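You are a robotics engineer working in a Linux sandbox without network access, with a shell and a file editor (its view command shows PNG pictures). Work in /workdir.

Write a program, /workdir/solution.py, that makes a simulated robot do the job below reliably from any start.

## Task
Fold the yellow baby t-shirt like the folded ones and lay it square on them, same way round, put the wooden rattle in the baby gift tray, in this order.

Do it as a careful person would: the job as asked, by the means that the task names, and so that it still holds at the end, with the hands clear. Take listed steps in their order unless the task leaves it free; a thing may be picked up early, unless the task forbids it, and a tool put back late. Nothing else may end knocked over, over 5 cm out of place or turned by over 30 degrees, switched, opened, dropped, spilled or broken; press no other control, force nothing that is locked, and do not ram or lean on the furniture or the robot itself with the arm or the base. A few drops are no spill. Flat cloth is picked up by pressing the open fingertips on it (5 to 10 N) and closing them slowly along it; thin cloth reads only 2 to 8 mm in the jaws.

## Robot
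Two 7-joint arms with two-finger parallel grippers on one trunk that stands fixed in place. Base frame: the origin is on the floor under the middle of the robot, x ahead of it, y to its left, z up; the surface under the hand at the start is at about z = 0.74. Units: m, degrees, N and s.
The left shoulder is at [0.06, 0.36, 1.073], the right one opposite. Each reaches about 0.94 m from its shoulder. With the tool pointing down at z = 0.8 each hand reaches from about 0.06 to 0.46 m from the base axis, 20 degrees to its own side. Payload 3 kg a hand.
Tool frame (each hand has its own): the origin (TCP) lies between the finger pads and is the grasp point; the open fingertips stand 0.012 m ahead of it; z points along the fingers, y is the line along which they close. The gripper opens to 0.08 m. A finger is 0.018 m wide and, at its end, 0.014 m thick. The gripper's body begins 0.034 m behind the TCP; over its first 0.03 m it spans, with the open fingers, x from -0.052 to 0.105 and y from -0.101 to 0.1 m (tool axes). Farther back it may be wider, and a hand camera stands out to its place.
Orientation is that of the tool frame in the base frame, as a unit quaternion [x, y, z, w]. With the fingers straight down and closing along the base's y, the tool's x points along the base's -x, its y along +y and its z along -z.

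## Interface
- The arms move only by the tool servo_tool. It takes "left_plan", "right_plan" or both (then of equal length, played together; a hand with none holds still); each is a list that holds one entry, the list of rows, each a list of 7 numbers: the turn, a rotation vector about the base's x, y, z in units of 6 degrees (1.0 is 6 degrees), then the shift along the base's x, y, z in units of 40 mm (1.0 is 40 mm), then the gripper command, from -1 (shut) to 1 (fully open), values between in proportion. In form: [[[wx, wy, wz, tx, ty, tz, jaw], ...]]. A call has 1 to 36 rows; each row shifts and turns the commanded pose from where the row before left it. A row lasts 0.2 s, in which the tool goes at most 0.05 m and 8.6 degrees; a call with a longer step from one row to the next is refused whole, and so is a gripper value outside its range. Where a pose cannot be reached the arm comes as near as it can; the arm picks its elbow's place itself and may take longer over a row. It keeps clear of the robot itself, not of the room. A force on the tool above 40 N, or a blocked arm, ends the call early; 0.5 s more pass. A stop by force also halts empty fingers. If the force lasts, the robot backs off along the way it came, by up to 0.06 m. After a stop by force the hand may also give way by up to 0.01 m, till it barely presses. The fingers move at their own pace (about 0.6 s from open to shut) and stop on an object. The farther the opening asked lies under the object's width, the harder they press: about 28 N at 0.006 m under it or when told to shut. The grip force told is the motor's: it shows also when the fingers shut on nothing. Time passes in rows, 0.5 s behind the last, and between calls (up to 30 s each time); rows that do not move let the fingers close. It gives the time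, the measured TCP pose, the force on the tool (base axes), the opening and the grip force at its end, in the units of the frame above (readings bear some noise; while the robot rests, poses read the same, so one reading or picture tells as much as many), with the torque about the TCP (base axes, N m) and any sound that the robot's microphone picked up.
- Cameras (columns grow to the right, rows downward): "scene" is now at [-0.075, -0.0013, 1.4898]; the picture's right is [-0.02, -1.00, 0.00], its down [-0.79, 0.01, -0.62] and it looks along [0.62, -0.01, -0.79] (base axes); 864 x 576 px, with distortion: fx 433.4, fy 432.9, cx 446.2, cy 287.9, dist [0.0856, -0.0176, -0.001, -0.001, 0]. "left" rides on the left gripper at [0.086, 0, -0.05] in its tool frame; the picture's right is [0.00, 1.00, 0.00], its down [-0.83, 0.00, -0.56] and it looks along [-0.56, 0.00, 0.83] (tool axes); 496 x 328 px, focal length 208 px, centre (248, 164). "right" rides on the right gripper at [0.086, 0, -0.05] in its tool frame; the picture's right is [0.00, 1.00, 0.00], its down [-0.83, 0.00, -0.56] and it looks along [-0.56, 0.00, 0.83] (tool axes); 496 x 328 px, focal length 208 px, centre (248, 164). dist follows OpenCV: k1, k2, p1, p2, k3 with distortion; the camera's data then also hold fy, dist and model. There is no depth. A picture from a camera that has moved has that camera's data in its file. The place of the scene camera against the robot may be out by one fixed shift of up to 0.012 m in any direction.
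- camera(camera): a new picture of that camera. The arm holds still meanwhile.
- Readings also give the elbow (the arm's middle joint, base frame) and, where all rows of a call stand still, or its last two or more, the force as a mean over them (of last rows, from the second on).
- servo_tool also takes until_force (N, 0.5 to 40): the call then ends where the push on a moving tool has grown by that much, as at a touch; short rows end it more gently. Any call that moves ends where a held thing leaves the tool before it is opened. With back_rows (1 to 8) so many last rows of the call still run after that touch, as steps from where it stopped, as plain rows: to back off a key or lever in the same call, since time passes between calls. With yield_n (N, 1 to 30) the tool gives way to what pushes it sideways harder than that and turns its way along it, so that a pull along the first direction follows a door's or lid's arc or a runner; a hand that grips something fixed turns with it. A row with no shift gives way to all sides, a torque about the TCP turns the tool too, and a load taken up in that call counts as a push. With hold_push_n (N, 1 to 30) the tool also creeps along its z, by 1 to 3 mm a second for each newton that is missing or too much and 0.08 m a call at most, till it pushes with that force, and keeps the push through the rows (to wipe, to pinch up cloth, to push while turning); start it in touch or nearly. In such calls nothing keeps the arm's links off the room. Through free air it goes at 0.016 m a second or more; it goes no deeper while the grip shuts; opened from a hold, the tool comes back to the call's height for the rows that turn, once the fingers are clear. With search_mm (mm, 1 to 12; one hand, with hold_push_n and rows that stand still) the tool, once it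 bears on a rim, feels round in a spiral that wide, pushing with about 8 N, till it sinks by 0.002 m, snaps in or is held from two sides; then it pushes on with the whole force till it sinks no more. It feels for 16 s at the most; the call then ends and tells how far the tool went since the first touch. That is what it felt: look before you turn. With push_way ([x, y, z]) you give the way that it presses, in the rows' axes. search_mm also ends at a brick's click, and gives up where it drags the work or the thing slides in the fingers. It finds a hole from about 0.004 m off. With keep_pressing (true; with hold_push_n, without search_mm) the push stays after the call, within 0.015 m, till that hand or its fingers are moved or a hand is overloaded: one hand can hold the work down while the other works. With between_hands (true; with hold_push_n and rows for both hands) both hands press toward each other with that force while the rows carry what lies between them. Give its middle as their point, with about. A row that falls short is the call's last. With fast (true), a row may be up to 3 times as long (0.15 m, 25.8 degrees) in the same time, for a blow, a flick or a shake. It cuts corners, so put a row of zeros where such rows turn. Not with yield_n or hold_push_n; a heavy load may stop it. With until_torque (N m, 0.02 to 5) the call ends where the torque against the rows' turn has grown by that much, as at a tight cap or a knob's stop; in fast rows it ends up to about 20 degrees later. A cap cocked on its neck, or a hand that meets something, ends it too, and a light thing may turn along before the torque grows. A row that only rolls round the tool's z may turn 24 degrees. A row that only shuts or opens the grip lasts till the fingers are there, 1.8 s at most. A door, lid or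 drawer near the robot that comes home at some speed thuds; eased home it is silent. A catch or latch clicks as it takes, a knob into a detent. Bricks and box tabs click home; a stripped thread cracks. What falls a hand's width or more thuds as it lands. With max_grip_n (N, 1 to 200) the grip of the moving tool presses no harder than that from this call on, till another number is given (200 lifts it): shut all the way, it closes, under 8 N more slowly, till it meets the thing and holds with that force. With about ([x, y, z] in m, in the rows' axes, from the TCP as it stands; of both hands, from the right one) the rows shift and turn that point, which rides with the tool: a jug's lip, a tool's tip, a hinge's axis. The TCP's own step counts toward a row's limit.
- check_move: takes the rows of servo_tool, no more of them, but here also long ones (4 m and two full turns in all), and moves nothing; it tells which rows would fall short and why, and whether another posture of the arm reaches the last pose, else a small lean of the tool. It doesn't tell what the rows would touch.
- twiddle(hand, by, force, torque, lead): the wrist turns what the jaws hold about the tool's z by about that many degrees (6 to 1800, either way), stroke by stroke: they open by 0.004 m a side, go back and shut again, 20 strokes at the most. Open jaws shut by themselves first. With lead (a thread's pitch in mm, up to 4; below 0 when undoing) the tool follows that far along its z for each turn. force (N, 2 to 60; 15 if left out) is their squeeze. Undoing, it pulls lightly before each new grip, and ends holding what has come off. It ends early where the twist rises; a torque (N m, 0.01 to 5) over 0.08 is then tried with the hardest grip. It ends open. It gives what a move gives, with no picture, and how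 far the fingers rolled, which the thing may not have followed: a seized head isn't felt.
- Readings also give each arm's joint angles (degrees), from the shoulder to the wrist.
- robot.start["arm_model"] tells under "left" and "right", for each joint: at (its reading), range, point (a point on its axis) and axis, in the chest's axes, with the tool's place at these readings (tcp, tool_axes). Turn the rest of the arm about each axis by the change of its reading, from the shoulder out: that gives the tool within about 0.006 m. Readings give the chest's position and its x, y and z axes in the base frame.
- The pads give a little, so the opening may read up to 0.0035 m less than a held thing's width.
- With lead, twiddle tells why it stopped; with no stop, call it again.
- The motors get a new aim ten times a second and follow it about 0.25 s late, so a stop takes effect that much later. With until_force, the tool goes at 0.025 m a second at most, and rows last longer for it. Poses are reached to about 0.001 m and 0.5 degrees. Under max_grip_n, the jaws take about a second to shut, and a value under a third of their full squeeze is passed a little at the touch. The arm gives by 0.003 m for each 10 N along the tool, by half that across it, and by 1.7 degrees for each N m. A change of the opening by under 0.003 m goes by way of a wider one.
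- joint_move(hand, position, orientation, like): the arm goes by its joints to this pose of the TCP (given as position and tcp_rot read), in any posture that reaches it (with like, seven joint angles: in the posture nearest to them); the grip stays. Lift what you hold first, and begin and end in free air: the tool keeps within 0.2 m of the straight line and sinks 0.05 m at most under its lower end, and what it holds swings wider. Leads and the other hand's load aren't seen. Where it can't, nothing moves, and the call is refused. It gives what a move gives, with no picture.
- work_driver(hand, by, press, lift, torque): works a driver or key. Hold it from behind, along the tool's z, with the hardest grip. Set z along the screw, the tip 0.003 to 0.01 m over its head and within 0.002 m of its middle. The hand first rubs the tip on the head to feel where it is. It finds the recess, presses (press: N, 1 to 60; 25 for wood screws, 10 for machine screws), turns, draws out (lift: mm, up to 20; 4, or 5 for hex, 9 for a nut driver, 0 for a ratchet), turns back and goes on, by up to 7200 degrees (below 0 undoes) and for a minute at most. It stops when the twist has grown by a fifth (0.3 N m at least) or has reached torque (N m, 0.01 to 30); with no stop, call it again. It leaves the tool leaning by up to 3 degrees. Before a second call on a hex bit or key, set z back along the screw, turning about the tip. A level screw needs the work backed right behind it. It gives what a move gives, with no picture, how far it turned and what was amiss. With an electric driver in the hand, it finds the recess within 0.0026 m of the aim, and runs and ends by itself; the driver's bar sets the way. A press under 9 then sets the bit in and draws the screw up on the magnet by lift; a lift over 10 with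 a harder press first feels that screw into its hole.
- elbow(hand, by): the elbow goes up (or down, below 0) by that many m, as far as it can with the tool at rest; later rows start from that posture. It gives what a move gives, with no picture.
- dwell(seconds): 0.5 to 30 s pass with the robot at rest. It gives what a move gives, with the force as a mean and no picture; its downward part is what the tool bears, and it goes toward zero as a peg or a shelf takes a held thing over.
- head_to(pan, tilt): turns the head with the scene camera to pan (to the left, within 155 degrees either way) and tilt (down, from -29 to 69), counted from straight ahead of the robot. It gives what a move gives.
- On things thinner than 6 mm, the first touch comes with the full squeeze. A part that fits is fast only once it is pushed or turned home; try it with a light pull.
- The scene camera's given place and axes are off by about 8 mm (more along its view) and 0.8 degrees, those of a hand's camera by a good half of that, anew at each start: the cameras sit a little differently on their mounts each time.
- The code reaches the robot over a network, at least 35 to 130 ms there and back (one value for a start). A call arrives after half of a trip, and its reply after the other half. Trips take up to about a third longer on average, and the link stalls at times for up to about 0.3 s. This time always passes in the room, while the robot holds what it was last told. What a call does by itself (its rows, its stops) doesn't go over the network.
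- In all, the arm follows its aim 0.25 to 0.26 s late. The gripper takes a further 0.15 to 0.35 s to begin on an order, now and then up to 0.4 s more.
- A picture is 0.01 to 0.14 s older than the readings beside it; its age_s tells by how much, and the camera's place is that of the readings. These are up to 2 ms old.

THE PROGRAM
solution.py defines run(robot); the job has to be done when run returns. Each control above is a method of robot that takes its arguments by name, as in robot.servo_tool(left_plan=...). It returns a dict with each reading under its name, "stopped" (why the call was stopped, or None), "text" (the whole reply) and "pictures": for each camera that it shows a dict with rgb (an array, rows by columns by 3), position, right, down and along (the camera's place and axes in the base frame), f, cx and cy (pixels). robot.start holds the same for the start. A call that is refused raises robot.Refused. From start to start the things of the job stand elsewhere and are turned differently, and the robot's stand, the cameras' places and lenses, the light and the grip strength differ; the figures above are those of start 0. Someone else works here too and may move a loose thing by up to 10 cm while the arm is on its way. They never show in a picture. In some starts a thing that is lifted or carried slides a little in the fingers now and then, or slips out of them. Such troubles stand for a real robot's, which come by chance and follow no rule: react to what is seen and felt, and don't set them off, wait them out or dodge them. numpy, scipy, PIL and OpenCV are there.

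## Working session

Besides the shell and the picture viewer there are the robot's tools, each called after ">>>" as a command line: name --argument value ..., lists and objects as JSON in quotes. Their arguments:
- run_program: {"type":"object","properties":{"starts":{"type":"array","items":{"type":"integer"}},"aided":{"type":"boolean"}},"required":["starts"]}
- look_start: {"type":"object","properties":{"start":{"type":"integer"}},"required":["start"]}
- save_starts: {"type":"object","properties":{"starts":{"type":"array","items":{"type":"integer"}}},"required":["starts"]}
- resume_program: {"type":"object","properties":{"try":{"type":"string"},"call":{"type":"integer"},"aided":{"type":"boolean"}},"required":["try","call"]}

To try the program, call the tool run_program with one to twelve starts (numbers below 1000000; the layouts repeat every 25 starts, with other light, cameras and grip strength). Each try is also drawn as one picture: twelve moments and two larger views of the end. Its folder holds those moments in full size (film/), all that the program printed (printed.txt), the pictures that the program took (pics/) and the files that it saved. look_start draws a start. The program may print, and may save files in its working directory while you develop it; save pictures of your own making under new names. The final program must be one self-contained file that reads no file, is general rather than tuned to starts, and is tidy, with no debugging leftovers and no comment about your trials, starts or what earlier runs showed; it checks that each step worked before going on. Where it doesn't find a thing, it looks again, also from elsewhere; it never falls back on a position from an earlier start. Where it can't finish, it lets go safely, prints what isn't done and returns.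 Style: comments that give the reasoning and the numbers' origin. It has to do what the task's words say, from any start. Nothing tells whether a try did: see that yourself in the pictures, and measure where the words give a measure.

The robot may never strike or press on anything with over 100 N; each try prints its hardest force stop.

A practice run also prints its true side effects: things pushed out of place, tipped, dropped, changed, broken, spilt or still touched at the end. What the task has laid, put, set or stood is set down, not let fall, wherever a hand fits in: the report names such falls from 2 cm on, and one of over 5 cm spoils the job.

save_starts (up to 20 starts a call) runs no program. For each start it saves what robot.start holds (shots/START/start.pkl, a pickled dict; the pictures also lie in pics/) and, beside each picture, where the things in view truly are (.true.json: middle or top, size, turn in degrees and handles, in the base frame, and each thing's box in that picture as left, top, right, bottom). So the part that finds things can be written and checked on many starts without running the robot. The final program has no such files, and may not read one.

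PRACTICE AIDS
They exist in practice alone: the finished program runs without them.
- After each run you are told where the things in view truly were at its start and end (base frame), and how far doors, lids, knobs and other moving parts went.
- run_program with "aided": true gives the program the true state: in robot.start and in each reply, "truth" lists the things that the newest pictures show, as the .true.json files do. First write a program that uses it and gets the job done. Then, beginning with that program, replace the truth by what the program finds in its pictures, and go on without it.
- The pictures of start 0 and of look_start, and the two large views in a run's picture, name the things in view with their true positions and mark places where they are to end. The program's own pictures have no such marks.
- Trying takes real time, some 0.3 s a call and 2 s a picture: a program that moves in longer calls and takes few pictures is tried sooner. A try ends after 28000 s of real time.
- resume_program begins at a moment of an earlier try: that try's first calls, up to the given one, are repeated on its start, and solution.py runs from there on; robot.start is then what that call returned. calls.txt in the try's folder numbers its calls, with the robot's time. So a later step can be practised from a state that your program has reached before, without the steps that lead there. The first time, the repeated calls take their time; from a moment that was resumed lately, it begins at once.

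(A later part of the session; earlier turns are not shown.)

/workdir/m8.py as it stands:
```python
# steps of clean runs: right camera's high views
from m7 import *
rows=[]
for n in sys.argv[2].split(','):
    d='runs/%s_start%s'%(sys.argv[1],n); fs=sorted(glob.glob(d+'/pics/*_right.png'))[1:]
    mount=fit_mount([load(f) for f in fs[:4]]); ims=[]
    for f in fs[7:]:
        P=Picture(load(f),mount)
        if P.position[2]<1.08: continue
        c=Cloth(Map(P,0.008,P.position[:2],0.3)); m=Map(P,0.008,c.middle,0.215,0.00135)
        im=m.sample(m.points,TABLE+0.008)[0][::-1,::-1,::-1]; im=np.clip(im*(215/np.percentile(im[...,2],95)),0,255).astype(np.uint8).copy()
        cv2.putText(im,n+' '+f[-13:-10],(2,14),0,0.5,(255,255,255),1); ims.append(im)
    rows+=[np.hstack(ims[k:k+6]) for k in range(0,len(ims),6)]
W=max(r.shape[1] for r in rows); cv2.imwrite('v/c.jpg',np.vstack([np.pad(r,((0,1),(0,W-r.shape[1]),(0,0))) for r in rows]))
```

View /workdir/v/c.jpg

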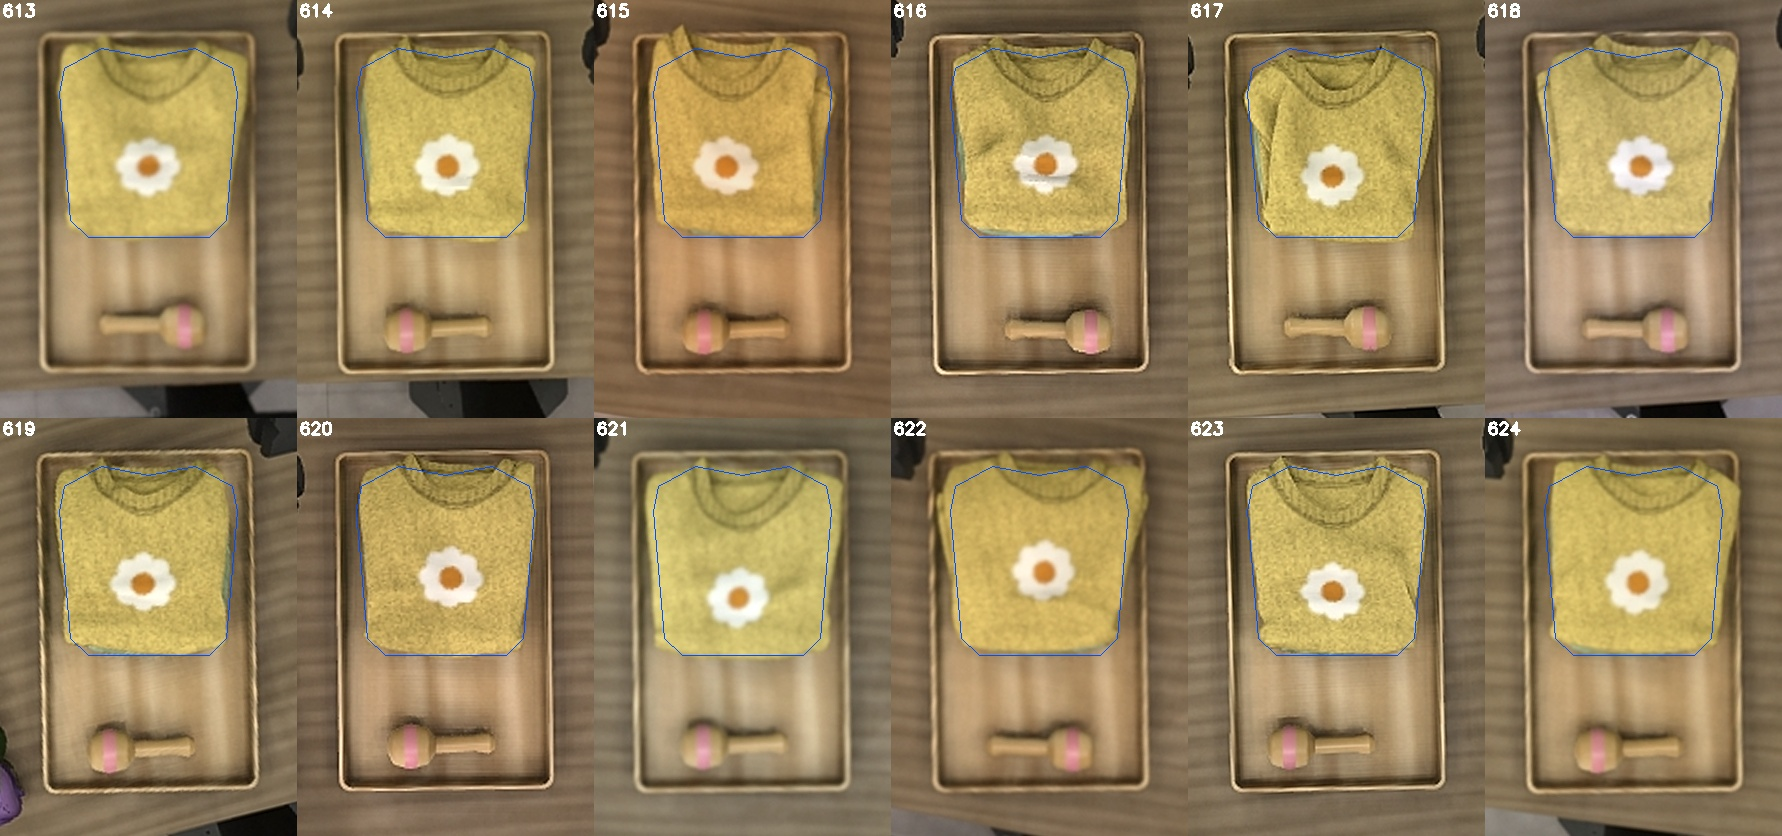

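>>> run_program --starts '[700,701,702,703,704,705,706,707,708,709,710,711]'

```text
start 700: the program ran to its end; ended at 425 s after 201 calls; force stops 0; side effects: none; picture: runs/057_start700/film.png
truly, at the start (base frame, m): yellow baby t-shirt middle [0.489, -0.143, 0.761], its own corners (two of the hem, then the upper outer ends) [[0.415, -0.211, 0.742], [0.467, -0.204, 0.761], [0.567, -0.237, 0.743], [0.467, -0.045, 0.741]], the middle of its top edge [0.569, -0.186, 0.748], 26% lying open; wooden rattle middle [0.734, 0.141, 0.76], turned -70.0 degrees; tray top [0.482, 0.197, 0.745], turned -91.0 degrees; folded baby t-shirt middle [0.537, 0.195, 0.775], turned -90.0 degrees; folded baby t-shirt middle [0.537, 0.194, 0.755], turned -91.0 degrees; long lavender rose middle [0.696, 0.368, 0.754], turned 180.0 degrees; short lavender rose middle [0.574, 0.412, 0.754], turned 0.0 degrees; baby gift tray middle [0.482, 0.197, 0.751], turned -91.0 degrees; long lavender rose middle [0.696, 0.457, 0.754], turned 180.0 degrees; short lavender rose middle [0.574, 0.502, 0.754], turned 0.0 degrees; short lavender rose middle [0.575, 0.562, 0.754], turned 0.0 degrees
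truly, at the end (base frame, m): yellow baby t-shirt middle [0.521, 0.194, 0.801], its own corners (two of the hem, then the upper outer ends) [[0.592, 0.229, 0.792], [0.587, 0.168, 0.795], [0.542, 0.169, 0.799], [0.557, 0.158, 0.804]], the middle of its top edge [0.608, 0.2, 0.79], 24% lying open; wooden rattle middle [0.357, 0.196, 0.765], turned -91.0 degrees; handle peg middle [0.565, -0.531, 0.771], turned -90.0 degrees; handle peg middle [0.565, -0.579, 0.771], turned -90.0 degrees; long lavender rose middle [0.696, 0.457, 0.754], turned 180.0 degrees; peg block middle [0.565, -0.555, 0.757], turned -90.0 degrees; long lavender rose middle [0.696, 0.368, 0.754], turned 180.0 degrees; eight-sided vase middle [0.55, 0.74, 0.84], turned -68.0 degrees; short divider middle [0.675, -0.555, 0.768], turned 0.0 degrees; short lavender rose middle [0.574, 0.502, 0.754], turned 0.0 degrees; short lavender rose middle [0.575, 0.562, 0.754], turned 0.0 degrees; short lavender rose middle [0.574, 0.412, 0.754], turned 0.0 degrees; stem grid middle [0.392, 0.74, 0.774], turned -68.0 degrees; short lavender rose middle [0.575, 0.622, 0.754], turned 0.0 degrees; long divider middle [0.75, -0.519, 0.768], turned 0.0 degrees; folded baby t-shirt middle [0.537, 0.195, 0.775], turned -90.0 degrees

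start 701: the program ran to its end; ended at 366 s after 165 calls; force stops 0; side effects: none; picture: runs/057_start701/film.png
truly, at the start (base frame, m): yellow baby t-shirt middle [0.587, -0.08, 0.761], its own corners (two of the hem, then the upper outer ends) [[0.524, -0.158, 0.742], [0.575, -0.144, 0.761], [0.679, -0.161, 0.743], [0.551, 0.013, 0.741]], the middle of its top edge [0.673, -0.11, 0.748], 27% lying open; wooden rattle middle [0.831, 0.087, 0.76], turned 116.0 degrees; tray top [0.583, 0.19, 0.745], turned -97.0 degrees; folded baby t-shirt middle [0.637, 0.182, 0.775], turned -96.0 degrees; folded baby t-shirt middle [0.637, 0.177, 0.755], turned -97.0 degrees; baby gift tray middle [0.583, 0.19, 0.751], turned -97.0 degrees; long lavender rose middle [0.796, 0.368, 0.754], turned 180.0 degrees; long lavender rose middle [0.796, 0.457, 0.754], turned 180.0 degrees; short lavender rose middle [0.674, 0.412, 0.754], turned 0.0 degrees; handle peg middle [0.665, -0.531, 0.771], turned -90.0 degrees; short lavender rose middle [0.674, 0.502, 0.754], turned 0.0 degrees; peg block middle [0.665, -0.555, 0.757], turned -90.0 degrees; handle peg middle [0.665, -0.579, 0.771], turned -90.0 degrees; short divider middle [0.775, -0.555, 0.768], turned 0.0 degrees; long divider middle [0.85, -0.519, 0.768], turned 0.0 degrees
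truly, at the end (base frame, m): yellow baby t-shirt middle [0.63, 0.179, 0.799], its own corners (two of the hem, then the upper outer ends) [[0.708, 0.257, 0.797], [0.686, 0.127, 0.794], [0.677, 0.218, 0.801], [0.645, 0.127, 0.802]], the middle of its top edge [0.719, 0.152, 0.787], 28% lying open; wooden rattle middle [0.457, 0.222, 0.765], turned 83.0 degrees; tray top [0.583, 0.19, 0.745], turned -97.0 degrees; handle peg middle [0.665, -0.531, 0.771], turned -90.0 degrees; handle peg middle [0.665, -0.579, 0.771], turned -90.0 degrees; long lavender rose middle [0.796, 0.457, 0.754], turned 180.0 degrees; peg block middle [0.665, -0.555, 0.757], turned -90.0 degrees; stem grid middle [0.492, 0.74, 0.774], turned -67.0 degrees; long lavender rose middle [0.796, 0.368, 0.754], turned 180.0 degrees; eight-sided vase middle [0.65, 0.74, 0.84], turned -67.0 degrees; short divider middle [0.775, -0.555, 0.768], turned 0.0 degrees; short lavender rose middle [0.674, 0.502, 0.754], turned 0.0 degrees; short lavender rose middle [0.674, 0.562, 0.754], turned 0.0 degrees; short lavender rose middle [0.674, 0.412, 0.754], turned 0.0 degrees; short lavender rose middle [0.674, 0.622, 0.754], turned 0.0 degrees; baby gift tray middle [0.583, 0.19, 0.751], turned -97.0 degrees

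start 702: the program ran to its end; ended at 307 s after 152 calls; force stops 0; side effects: none; picture: runs/057_start702/film.png
truly, at the start (base frame, m): yellow baby t-shirt middle [0.453, 0.011, 0.761], its own corners (two of the hem, then the upper outer ends) [[0.389, -0.067, 0.742], [0.44, -0.053, 0.761], [0.544, -0.071, 0.743], [0.418, 0.105, 0.741]], the middle of its top edge [0.539, -0.02, 0.748], 26% lying open; wooden rattle middle [0.785, 0.337, 0.76], turned -87.0 degrees; tray top [0.482, 0.29, 0.745], turned -82.0 degrees; folded baby t-shirt middle [0.537, 0.296, 0.775], turned -81.0 degrees; baby gift tray middle [0.482, 0.29, 0.751], turned -82.0 degrees; folded baby t-shirt middle [0.538, 0.301, 0.755], turned -82.0 degrees; long lavender rose middle [0.646, 0.518, 0.754], turned 180.0 degrees; long lavender rose middle [0.646, 0.607, 0.754], turned 180.0 degrees; short lavender rose middle [0.525, 0.562, 0.754], turned 0.0 degrees; handle peg middle [0.515, -0.381, 0.771], turned -90.0 degrees; long divider middle [0.7, -0.369, 0.768], turned 0.0 degrees; short divider middle [0.625, -0.405, 0.768], turned 0.0 degrees; peg block middle [0.515, -0.405, 0.757], turned -90.0 degrees; handle peg middle [0.515, -0.429, 0.771], turned -90.0 degrees; short lavender rose middle [0.525, 0.652, 0.754], turned 0.0 degrees; divider stand middle [0.7, -0.405, 0.749], turned 0.0 degrees
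truly, at the end (base frame, m): yellow baby t-shirt middle [0.528, 0.296, 0.798], its own corners (two of the hem, then the upper outer ends) [[0.594, 0.355, 0.787], [0.607, 0.27, 0.793], [0.56, 0.344, 0.801], [0.566, 0.256, 0.8]], the middle of its top edge [0.619, 0.307, 0.787], 27% lying open; wooden rattle middle [0.36, 0.269, 0.765], turned -82.0 degrees; tray top [0.482, 0.29, 0.745], turned -82.0 degrees; handle peg middle [0.515, -0.429, 0.771], turned -90.0 degrees; long lavender rose middle [0.646, 0.518, 0.754], turned 180.0 degrees; handle peg middle [0.515, -0.381, 0.771], turned -90.0 degrees; peg block middle [0.515, -0.405, 0.757], turned -90.0 degrees; long lavender rose middle [0.646, 0.607, 0.754], turned 180.0 degrees; short lavender rose middle [0.525, 0.562, 0.754], turned 0.0 degrees; short divider middle [0.625, -0.405, 0.768], turned 0.0 degrees; folded baby t-shirt middle [0.537, 0.296, 0.775], turned -81.0 degrees; folded baby t-shirt middle [0.538, 0.301, 0.755], turned -82.0 degrees; short lavender rose middle [0.525, 0.652, 0.754], turned 0.0 degrees; baby gift tray middle [0.482, 0.29, 0.751], turned -82.0 degrees; short divider middle [0.7, -0.441, 0.768], turned 0.0 degrees; long divider middle [0.7, -0.369, 0.768], turned 0.0 degrees

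start 703: the program ran to its end; ended at 287 s after 140 calls; force stops 0; side effects: none; picture: runs/057_start703/film.png
truly, at the start (base frame, m): yellow baby t-shirt middle [0.539, -0.177, 0.761], its own corners (two of the hem, then the upper outer ends) [[0.479, -0.258, 0.742], [0.529, -0.241, 0.761], [0.634, -0.254, 0.743], [0.499, -0.085, 0.741]], the middle of its top edge [0.626, -0.204, 0.748], 27% lying open; wooden rattle middle [0.826, 0.136, 0.76], turned 147.0 degrees; tray top [0.482, 0.084, 0.745], turned -96.0 degrees; long lavender rose middle [0.696, 0.268, 0.754], turned 180.0 degrees; short lavender rose middle [0.574, 0.312, 0.754], turned 0.0 degrees; long lavender rose middle [0.696, 0.357, 0.754], turned 180.0 degrees; short lavender rose middle [0.574, 0.402, 0.754], turned 0.0 degrees; folded baby t-shirt middle [0.536, 0.078, 0.775], turned -95.0 degrees; short lavender rose middle [0.574, 0.462, 0.754], turned 0.0 degrees; folded baby t-shirt middle [0.536, 0.074, 0.755], turned -96.0 degrees; baby gift tray middle [0.482, 0.084, 0.751], turned -96.0 degrees; short lavender rose middle [0.574, 0.522, 0.754], turned 0.0 degrees; handle peg middle [0.565, -0.631, 0.771], turned -90.0 degrees; eight-sided vase middle [0.55, 0.64, 0.84], turned -67.0 degrees
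truly, at the end (base frame, m): yellow baby t-shirt middle [0.528, 0.077, 0.797], its own corners (two of the hem, then the upper outer ends) [[0.621, 0.119, 0.795], [0.614, 0.031, 0.794], [0.559, 0.114, 0.8], [0.553, 0.034, 0.795]], the middle of its top edge [0.61, 0.048, 0.796], 27% lying open; wooden rattle middle [0.358, 0.108, 0.765], turned 85.0 degrees; tray top [0.482, 0.084, 0.745], turned -96.0 degrees; eight-sided vase middle [0.55, 0.64, 0.84], turned -67.0 degrees; handle peg middle [0.565, -0.631, 0.771], turned -90.0 degrees; stem grid middle [0.392, 0.64, 0.774], turned -67.0 degrees; long lavender rose middle [0.696, 0.357, 0.754], turned 180.0 degrees; handle peg middle [0.565, -0.679, 0.771], turned -90.0 degrees; peg block middle [0.565, -0.655, 0.757], turned -90.0 degrees; short lavender rose middle [0.574, 0.522, 0.754], turned 0.0 degrees; short lavender rose middle [0.574, 0.462, 0.754], turned 0.0 degrees; short lavender rose middle [0.574, 0.402, 0.754], turned 0.0 degrees; long lavender rose middle [0.696, 0.268, 0.754], turned 180.0 degrees; short divider middle [0.675, -0.655, 0.768], turned 0.0 degrees; short lavender rose middle [0.574, 0.312, 0.754], turned 0.0 degrees; long divider middle [0.75, -0.619, 0.768], turned 0.0 degrees

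start 704: the program ran to its end; ended at 265 s after 136 calls; force stops 0; side effects: none; picture: runs/057_start704/film.png
truly, at the start (base frame, m): yellow baby t-shirt middle [0.494, -0.116, 0.761], its own corners (two of the hem, then the upper outer ends) [[0.41, -0.171, 0.742], [0.463, -0.173, 0.761], [0.556, -0.222, 0.743], [0.49, -0.016, 0.741]], the middle of its top edge [0.567, -0.172, 0.748], 27% lying open; wooden rattle middle [0.783, 0.171, 0.76], turned 179.0 degrees; tray top [0.476, 0.18, 0.745], turned -86.0 degrees; folded baby t-shirt middle [0.531, 0.182, 0.775], turned -86.0 degrees; folded baby t-shirt middle [0.533, 0.185, 0.755], turned -87.0 degrees; baby gift tray middle [0.476, 0.18, 0.751], turned -86.0 degrees; long lavender rose middle [0.696, 0.368, 0.754], turned 180.0 degrees; short lavender rose middle [0.574, 0.412, 0.754], turned 0.0 degrees; long lavender rose middle [0.696, 0.457, 0.754], turned 180.0 degrees; short lavender rose middle [0.574, 0.502, 0.754], turned 0.0 degrees
truly, at the end (base frame, m): yellow baby t-shirt middle [0.53, 0.182, 0.799], its own corners (two of the hem, then the upper outer ends) [[0.604, 0.222, 0.794], [0.603, 0.139, 0.791], [0.566, 0.226, 0.805], [0.56, 0.137, 0.797]], the middle of its top edge [0.62, 0.188, 0.786], 27% lying open; wooden rattle middle [0.348, 0.18, 0.765], turned 93.0 degrees; tray top [0.476, 0.18, 0.745], turned -86.0 degrees; handle peg middle [0.565, -0.531, 0.771], turned -90.0 degrees; handle peg middle [0.565, -0.579, 0.771], turned -90.0 degrees; long lavender rose middle [0.696, 0.457, 0.754], turned 180.0 degrees; peg block middle [0.565, -0.555, 0.757], turned -90.0 degrees; long lavender rose middle [0.696, 0.368, 0.754], turned 180.0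 degrees; eight-sided vase middle [0.55, 0.74, 0.84], turned -68.0 degrees; short divider middle [0.675, -0.555, 0.768], turned 0.0 degrees; short lavender rose middle [0.574, 0.502, 0.754], turned 0.0 degrees; short lavender rose middle [0.575, 0.562, 0.754], turned 0.0 degrees; short lavender rose middle [0.574, 0.412, 0.754], turned 0.0 degrees; stem grid middle [0.392, 0.74, 0.774], turned -68.0 degrees; short lavender rose middle [0.575, 0.622, 0.754], turned 0.0 degrees; long divider middle [0.75, -0.519, 0.768], turned 0.0 degrees

start 705: the program ran to its end; ended at 276 s after 136 calls; force stops 0; side effects: none; picture: runs/057_start705/film.png
truly, at the start (base frame, m): yellow baby t-shirt middle [0.516, -0.098, 0.762], its own corners (two of the hem, then the upper outer ends) [[0.433, -0.159, 0.742], [0.488, -0.156, 0.76], [0.585, -0.201, 0.743], [0.505, 0.001, 0.755]], the middle of its top edge [0.591, -0.152, 0.749], 26% lying open; wooden rattle middle [0.8, 0.051, 0.76], turned 61.0 degrees; tray top [0.47, 0.104, 0.745], turned -70.0 degrees; folded baby t-shirt middle [0.522, 0.121, 0.775], turned -69.0 degrees; folded baby t-shirt middle [0.522, 0.127, 0.755], turned -70.0 degrees; long lavender rose middle [0.646, 0.318, 0.754], turned 180.0 degrees; short lavender rose middle [0.524, 0.362, 0.754], turned 0.0 degrees; baby gift tray middle [0.47, 0.104, 0.751], turned -70.0 degrees; handle peg middle [0.515, -0.581, 0.771], turned -90.0 degrees; long lavender rose middle [0.646, 0.407, 0.754], turned 180.0 degrees; short lavender rose middle [0.524, 0.452, 0.754], turned 0.0 degrees; peg block middle [0.515, -0.605, 0.757], turned -90.0 degrees; handle peg middle [0.515, -0.629, 0.771], turned -90.0 degrees; short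 divider middle [0.625, -0.605, 0.768], turned 0.0 degrees
truly, at the end (base frame, m): yellow baby t-shirt middle [0.517, 0.122, 0.799], its own corners (two of the hem, then the upper outer ends) [[0.57, 0.181, 0.787], [0.601, 0.1, 0.793], [0.532, 0.185, 0.809], [0.568, 0.103, 0.794]], the middle of its top edge [0.608, 0.142, 0.786], 28% lying open; wooden rattle middle [0.349, 0.067, 0.765], turned 111.0 degrees; tray top [0.47, 0.104, 0.745], turned -70.0 degrees; handle peg middle [0.515, -0.581, 0.771], turned -90.0 degrees; eight-sided vase middle [0.5, 0.69, 0.84], turned -67.0 degrees; handle peg middle [0.515, -0.629, 0.771], turned -90.0 degrees; long lavender rose middle [0.646, 0.407, 0.754], turned 180.0 degrees; peg block middle [0.515, -0.605, 0.757], turned -90.0 degrees; short lavender rose middle [0.524, 0.512, 0.754], turned 0.0 degrees; short lavender rose middle [0.524, 0.452, 0.754], turned 0.0 degrees; short lavender rose middle [0.524, 0.572, 0.754], turned 0.0 degrees; long lavender rose middle [0.646, 0.318, 0.754], turned 180.0 degrees; short divider middle [0.625, -0.605, 0.768], turned 0.0 degrees; stem grid middle [0.342, 0.69, 0.774], turned -67.0 degrees; short lavender rose middle [0.524, 0.362, 0.754], turned 0.0 degrees; long divider middle [0.7, -0.569, 0.768], turned 0.0 degrees

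start 706: the program ran to its end; ended at 296 s after 138 calls; force stops 0; side effects: none; picture: runs/057_start706/film.png
truly, at the start (base frame, m): yellow baby t-shirt middle [0.467, -0.231, 0.761], its own corners (two of the hem, then the upper outer ends) [[0.44, -0.328, 0.742], [0.481, -0.295, 0.761], [0.583, -0.27, 0.743], [0.397, -0.16, 0.741]], the middle of its top edge [0.558, -0.226, 0.748], 27% lying open; wooden rattle middle [0.739, 0.199, 0.76], turned 69.0 degrees; tray top [0.463, 0.083, 0.745], turned -86.0 degrees; long lavender rose middle [0.646, 0.318, 0.754], turned 180.0 degrees; short lavender rose middle [0.524, 0.362, 0.754], turned 0.0 degrees; long lavender rose middle [0.646, 0.407, 0.754], turned 180.0 degrees; folded baby t-shirt middle [0.518, 0.085, 0.775], turned -86.0 degrees; short lavender rose middle [0.524, 0.452, 0.754], turned 0.0 degrees; folded baby t-shirt middle [0.52, 0.088, 0.755], turned -87.0 degrees; short lavender rose middle [0.524, 0.512, 0.754], turned 0.0 degrees; baby gift tray middle [0.463, 0.083, 0.751], turned -86.0 degrees; short lavender rose middle [0.524, 0.572, 0.754], turned 0.0 degrees
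truly, at the end (base frame, m): yellow baby t-shirt middle [0.51, 0.088, 0.8], its own corners (two of the hem, then the upper outer ends) [[0.582, 0.129, 0.792], [0.588, 0.054, 0.791], [0.526, 0.137, 0.801], [0.554, 0.066, 0.805]], the middle of its top edge [0.6, 0.083, 0.787], 27% lying open; wooden rattle middle [0.334, 0.082, 0.765], turned 95.0 degrees; tray top [0.463, 0.083, 0.745], turned -86.0 degrees; handle peg middle [0.515, -0.581, 0.771], turned -90.0 degrees; eight-sided vase middle [0.5, 0.69, 0.84], turned -67.0 degrees; handle peg middle [0.515, -0.629, 0.771], turned -90.0 degrees; long lavender rose middle [0.646, 0.407, 0.754], turned 180.0 degrees; peg block middle [0.515, -0.605, 0.757], turned -90.0 degrees; short lavender rose middle [0.524, 0.512, 0.754], turned 0.0 degrees; short lavender rose middle [0.524, 0.452, 0.754], turned 0.0 degrees; short lavender rose middle [0.524, 0.572, 0.754], turned 0.0 degrees; short divider middle [0.625, -0.605, 0.768], turned 0.0 degrees; long lavender rose middle [0.646, 0.318, 0.754], turned 180.0 degrees; stem grid middle [0.342, 0.69, 0.774], turned -67.0 degrees; short lavender rose middle [0.524, 0.362, 0.754], turned 0.0 degrees; long divider middle [0.7, -0.569, 0.768], turned 0.0 degrees

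start 707: the program ran to its end; ended at 319 s after 147 calls; force stops 0; side effects: none; picture: runs/057_start707/film.png
truly, at the start (base frame, m): yellow baby t-shirt middle [0.407, -0.243, 0.761], its own corners (two of the hem, then the upper outer ends) [[0.346, -0.323, 0.742], [0.397, -0.307, 0.761], [0.501, -0.322, 0.743], [0.369, -0.151, 0.741]], the middle of its top edge [0.494, -0.271, 0.748], 27% lying open; wooden rattle middle [0.759, 0.045, 0.76], turned 145.0 degrees; tray top [0.451, 0.044, 0.745], turned -87.0 degrees; short lavender rose middle [0.524, 0.262, 0.754], turned 0.0 degrees; long lavender rose middle [0.646, 0.218, 0.754], turned 180.0 degrees; folded baby t-shirt middle [0.506, 0.045, 0.775], turned -87.0 degrees; long lavender rose middle [0.646, 0.307, 0.754], turned 180.0 degrees; short lavender rose middle [0.524, 0.352, 0.754], turned 0.0 degrees; folded baby t-shirt middle [0.508, 0.047, 0.755], turned -88.0 degrees; short lavender rose middle [0.524, 0.412, 0.754], turned 0.0 degrees; baby gift tray middle [0.451, 0.044, 0.751], turned -87.0 degrees; short lavender rose middle [0.524, 0.472, 0.754], turned 0.0 degrees
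truly, at the end (base frame, m): yellow baby t-shirt middle [0.497, 0.046, 0.801], its own corners (two of the hem, then the upper outer ends) [[0.579, 0.083, 0.792], [0.567, 0.009, 0.793], [0.524, 0.085, 0.805], [0.526, 0.002, 0.808]], the middle of its top edge [0.583, 0.054, 0.795], 25% lying open; wooden rattle middle [0.324, 0.045, 0.765], turned 92.0 degrees; tray top [0.451, 0.044, 0.745], turned -87.0 degrees; eight-sided vase middle [0.5, 0.59, 0.84], turned -67.0 degrees; stem grid middle [0.342, 0.59, 0.774], turned -67.0 degrees; handle peg middle [0.515, -0.681, 0.771], turned -90.0 degrees; short lavender rose middle [0.524, 0.472, 0.754], turned 0.0 degrees; short lavender rose middle [0.524, 0.412, 0.754], turned 0.0 degrees; long lavender rose middle [0.646, 0.307, 0.754], turned 180.0 degrees; handle peg middle [0.515, -0.729, 0.771], turned -90.0 degrees; peg block middle [0.515, -0.705, 0.757], turned -90.0 degrees; short lavender rose middle [0.524, 0.352, 0.754], turned 0.0 degrees; short divider middle [0.625, -0.705, 0.768], turned 0.0 degrees; bow collar middle [0.68, 0.59, 0.755], turned 90.0 degrees; long lavender rose middle [0.646, 0.218, 0.754], turned 180.0 degrees; short lavender rose middle [0.524, 0.262, 0.754], turned 0.0 degrees

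start 708: the program ran to its end; ended at 289 s after 136 calls; force stops 0; side effects: none; picture: runs/057_start708/film.png
truly, at the start (base frame, m): yellow baby t-shirt middle [0.508, -0.05, 0.761], its own corners (two of the hem, then the upper outer ends) [[0.429, -0.112, 0.742], [0.481, -0.11, 0.761], [0.579, -0.151, 0.743], [0.496, 0.049, 0.741]], the middle of its top edge [0.585, -0.101, 0.748], 27% lying open; wooden rattle middle [0.76, 0.211, 0.76], turned -73.0 degrees; tray top [0.44, 0.212, 0.745], turned -104.0 degrees; folded baby t-shirt middle [0.493, 0.197, 0.775], turned -103.0 degrees; folded baby t-shirt middle [0.492, 0.189, 0.755], turned -104.0 degrees; baby gift tray middle [0.44, 0.212, 0.751], turned -104.0 degrees; long lavender rose middle [0.646, 0.418, 0.754], turned 180.0 degrees; long divider middle [0.7, -0.469, 0.768], turned 0.0 degrees; handle peg middle [0.515, -0.481, 0.771], turned -90.0 degrees; long lavender rose middle [0.646, 0.507, 0.754], turned 180.0 degrees; short lavender rose middle [0.524, 0.462, 0.754], turned 0.0 degrees; short divider middle [0.625, -0.505, 0.768], turned 0.0 degrees; divider stand middle [0.7, -0.505, 0.749], turned 0.0 degrees; peg block middle [0.515, -0.505, 0.757], turned -90.0 degrees; short divider middle [0.775, -0.505, 0.768], turned 0.0 degrees; handle peg middle [0.515, -0.529, 0.771], turned -90.0 degrees
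truly, at the end (base frame, m): yellow baby t-shirt middle [0.489, 0.192, 0.799], its own corners (two of the hem, then the upper outer ends) [[0.557, 0.216, 0.792], [0.544, 0.154, 0.792], [0.533, 0.219, 0.812], [0.514, 0.148, 0.803]], the middle of its top edge [0.574, 0.152, 0.786], 28% lying open; wooden rattle middle [0.32, 0.24, 0.765], turned -103.0 degrees; tray top [0.44, 0.212, 0.745], turned -104.0 degrees; handle peg middle [0.515, -0.481, 0.771], turned -90.0 degrees; handle peg middle [0.515, -0.529, 0.771], turned -90.0 degrees; long lavender rose middle [0.646, 0.507, 0.754], turned 180.0 degrees; peg block middle [0.515, -0.505, 0.757], turned -90.0 degrees; long lavender rose middle [0.646, 0.418, 0.754], turned 180.0 degrees; short divider middle [0.625, -0.505, 0.768], turned 0.0 degrees; short lavender rose middle [0.524, 0.462, 0.754], turned 0.0 degrees; short lavender rose middle [0.525, 0.552, 0.754], turned 0.0 degrees; short lavender rose middle [0.525, 0.612, 0.754], turned 0.0 degrees; eight-sided vase middle [0.5, 0.79, 0.84], turned -68.0 degrees; long divider middle [0.7, -0.469, 0.768], turned 0.0 degrees; short divider middle [0.7, -0.541, 0.768], turned 0.0 degrees; short lavender rose middle [0.525, 0.672, 0.754], turned 0.0 degrees

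start 709: the program ran to its end; ended at 305 s after 148 calls; force stops 0; side effects: none; picture: runs/057_start709/film.png
truly, at the start (base frame, m): yellow baby t-shirt middle [0.462, -0.128, 0.761], its own corners (two of the hem, then the upper outer ends) [[0.383, -0.191, 0.742], [0.436, -0.188, 0.761], [0.534, -0.228, 0.743], [0.447, -0.03, 0.741]], the middle of its top edge [0.539, -0.177, 0.748], 27% lying open; wooden rattle middle [0.735, 0.072, 0.76], turned 179.0 degrees; tray top [0.423, 0.119, 0.745], turned -91.0 degrees; folded baby t-shirt middle [0.477, 0.116, 0.775], turned -91.0 degrees; folded baby t-shirt middle [0.477, 0.116, 0.755], turned -92.0 degrees; baby gift tray middle [0.423, 0.119, 0.751], turned -91.0 degrees; long lavender rose middle [0.646, 0.318, 0.754], turned 180.0 degrees; long lavender rose middle [0.646, 0.407, 0.754], turned 180.0 degrees; short lavender rose middle [0.524, 0.362, 0.754], turned 0.0 degrees; short lavender rose middle [0.524, 0.452, 0.754], turned 0.0 degrees
truly, at the end (base frame, m): yellow baby t-shirt middle [0.473, 0.121, 0.8], its own corners (two of the hem, then the upper outer ends) [[0.549, 0.163, 0.794], [0.533, 0.083, 0.794], [0.51, 0.169, 0.815], [0.501, 0.075, 0.798]], the middle of its top edge [0.564, 0.13, 0.787], 26% lying open; wooden rattle middle [0.3, 0.129, 0.765], turned 90.0 degrees; tray top [0.423, 0.119, 0.745], turned -91.0 degrees; handle peg middle [0.515, -0.581, 0.771], turned -90.0 degrees; eight-sided vase middle [0.5, 0.69, 0.84], turned -68.0 degrees; handle peg middle [0.515, -0.629, 0.771], turned -90.0 degrees; long lavender rose middle [0.646, 0.407, 0.754], turned 180.0 degrees; peg block middle [0.515, -0.605, 0.757], turned -90.0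 degrees; short lavender rose middle [0.525, 0.512, 0.754], turned 0.0 degrees; short lavender rose middle [0.524, 0.452, 0.754], turned 0.0 degrees; short lavender rose middle [0.525, 0.572, 0.754], turned 0.0 degrees; short divider middle [0.625, -0.605, 0.768], turned 0.0 degrees; long lavender rose middle [0.646, 0.318, 0.754], turned 180.0 degrees; stem grid middle [0.342, 0.69, 0.774], turned -68.0 degrees; short lavender rose middle [0.524, 0.362, 0.754], turned 0.0 degrees; long divider middle [0.7, -0.569, 0.768], turned 0.0 degrees

start 710: the program ran to its end; ended at 287 s after 141 calls; force stops 0; side effects: none; picture: runs/057_start710/film.png
truly, at the start (base frame, m): yellow baby t-shirt middle [0.424, -0.129, 0.761], its own corners (two of the hem, then the upper outer ends) [[0.362, -0.208, 0.742], [0.413, -0.193, 0.761], [0.517, -0.209, 0.743], [0.387, -0.036, 0.741]], the middle of its top edge [0.51, -0.159, 0.748], 27% lying open; wooden rattle middle [0.777, 0.127, 0.76], turned 122.0 degrees; tray top [0.492, 0.13, 0.745], turned -93.0 degrees; folded baby t-shirt middle [0.546, 0.126, 0.775], turned -92.0 degrees; folded baby t-shirt middle [0.546, 0.124, 0.755], turned -93.0 degrees; baby gift tray middle [0.492, 0.13, 0.751], turned -93.0 degrees; long lavender rose middle [0.646, 0.318, 0.754], turned 180.0 degrees; short lavender rose middle [0.524, 0.362, 0.754], turned 0.0 degrees; long lavender rose middle [0.646, 0.407, 0.754], turned 180.0 degrees
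truly, at the end (base frame, m): yellow baby t-shirt middle [0.544, 0.125, 0.798], its own corners (two of the hem, then the upper outer ends) [[0.612, 0.172, 0.79], [0.607, 0.07, 0.792], [0.588, 0.156, 0.806], [0.595, 0.101, 0.792]], the middle of its top edge [0.637, 0.109, 0.786], 29% lying open; wooden rattle middle [0.368, 0.144, 0.765], turned 87.0 degrees; tray top [0.492, 0.13, 0.745], turned -93.0 degrees; handle peg middle [0.515, -0.581, 0.771], turned -90.0 degrees; handle peg middle [0.515, -0.629, 0.771], turned -90.0 degrees; eight-sided vase middle [0.5, 0.69, 0.84], turned -68.0 degrees; long lavender rose middle [0.646, 0.407, 0.754], turned 180.0 degrees; peg block middle [0.515, -0.605, 0.757], turned -90.0 degrees; short lavender rose middle [0.525, 0.512, 0.754], turned 0.0 degrees; short lavender rose middle [0.524, 0.452, 0.754], turned 0.0 degrees; short lavender rose middle [0.525, 0.572, 0.754], turned 0.0 degrees; short divider middle [0.625, -0.605, 0.768], turned 0.0 degrees; long lavender rose middle [0.646, 0.318, 0.754], turned 180.0 degrees; stem grid middle [0.342, 0.69, 0.774], turned -68.0 degrees; short lavender rose middle [0.524, 0.362, 0.754], turned 0.0 degrees; long divider middle [0.7, -0.569, 0.768], turned 0.0 degrees

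start 711: the program ran to its end; ended at 304 s after 145 calls; force stops 0; side effects: none; picture: runs/057_start711/film.png
truly, at the start (base frame, m): yellow baby t-shirt middle [0.514, -0.185, 0.761], its own corners (two of the hem, then the upper outer ends) [[0.451, -0.263, 0.742], [0.502, -0.249, 0.761], [0.606, -0.266, 0.743], [0.478, -0.092, 0.741]], the middle of its top edge [0.6, -0.215, 0.748], 27% lying open; wooden rattle middle [0.744, 0.128, 0.76], turned -97.0 degrees; tray top [0.474, 0.055, 0.745], turned -92.0 degrees; folded baby t-shirt middle [0.528, 0.052, 0.775], turned -92.0 degrees; folded baby t-shirt middle [0.528, 0.05, 0.755], turned -93.0 degrees; baby gift tray middle [0.474, 0.055, 0.751], turned -92.0 degrees; long lavender rose middle [0.696, 0.268, 0.754], turned 180.0 degrees; short lavender rose middle [0.574, 0.312, 0.754], turned 0.0 degrees; long lavender rose middle [0.696, 0.357, 0.754], turned 180.0 degrees; short lavender rose middle [0.574, 0.402, 0.754], turned 0.0 degrees; handle peg middle [0.565, -0.631, 0.771], turned -90.0 degrees
truly, at the end (base frame, m): yellow baby t-shirt middle [0.52, 0.055, 0.799], its own corners (two of the hem, then the upper outer ends) [[0.611, 0.101, 0.796], [0.579, 0.023, 0.796], [0.548, 0.103, 0.804], [0.54, 0.003, 0.8]], the middle of its top edge [0.61, 0.065, 0.789], 27% lying open; wooden rattle middle [0.347, 0.054, 0.765], turned -91.0 degrees; tray top [0.474, 0.055, 0.745], turned -92.0 degrees; eight-sided vase middle [0.55, 0.64, 0.84], turned -67.0 degrees; handle peg middle [0.565, -0.631, 0.771], turned -90.0 degrees; stem grid middle [0.392, 0.64, 0.774], turned -67.0 degrees; long lavender rose middle [0.696, 0.357, 0.754], turned 180.0 degrees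; handle peg middle [0.565, -0.679, 0.771], turned -90.0 degrees; peg block middle [0.565, -0.655, 0.757], turned -90.0 degrees; short lavender rose middle [0.574, 0.522, 0.754], turned 0.0 degrees; short lavender rose middle [0.574, 0.462, 0.754], turned 0.0 degrees; short lavender rose middle [0.574, 0.402, 0.754], turned 0.0 degrees; long lavender rose middle [0.696, 0.268, 0.754], turned 180.0 degrees; short divider middle [0.675, -0.655, 0.768], turned 0.0 degrees; short lavender rose middle [0.574, 0.312, 0.754], turned 0.0 degrees; long divider middle [0.75, -0.619, 0.768], turned 0.0 degrees
```

```bash
cd /workdir && cat runs/057_*/printed.txt; python3 m8.py 057 700,701; cp v/c.jpg v/d.jpg; python3 m7.py 057
```

```text
057_start700 out 7 d[-6  2] a7 size [180 154] cover 0.86 flower [-33  -3]
057_start701 out 17 d[ 2 -2] a1 size [184 184] cover 0.98 flower [-24 -12]
057_start702 out 15 d[1 3] a2 size [182 175] cover 0.98 flower [-31   3]
057_start703 out 10 d[ 0 -3] a-1 size [177 175] cover 0.98 flower [-40  -5]
057_start704 out 12 d[6 0] a0 size [180 166] cover 0.98 flower [-25   2]
057_start705 out 13 d[ 3 -1] a-1 size [186 172] cover 0.99 flower [-26  -3]
057_start706 out 15 d[0 5] a4 size [181 170] cover 0.97 flower [-31  -2]
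057_start707 out 6 d[0 3] a1 size [175 150] cover 0.94 flower [-35   4]
057_start708 out 16 d[ 6 -5] a-2 size [185 169] cover 0.97 flower [-23  -7]
057_start709 out 19 d[6 7] a1 size [186 156] cover 0.92 flower [-25  11]
057_start710 out 17 d[ 6 -1] a-3 size [184 186] cover 0.99 flower [-20  -5]
057_start711 out 11 d[1 7] a3 size [182 166] cover 0.95 flower [-32  11]
```

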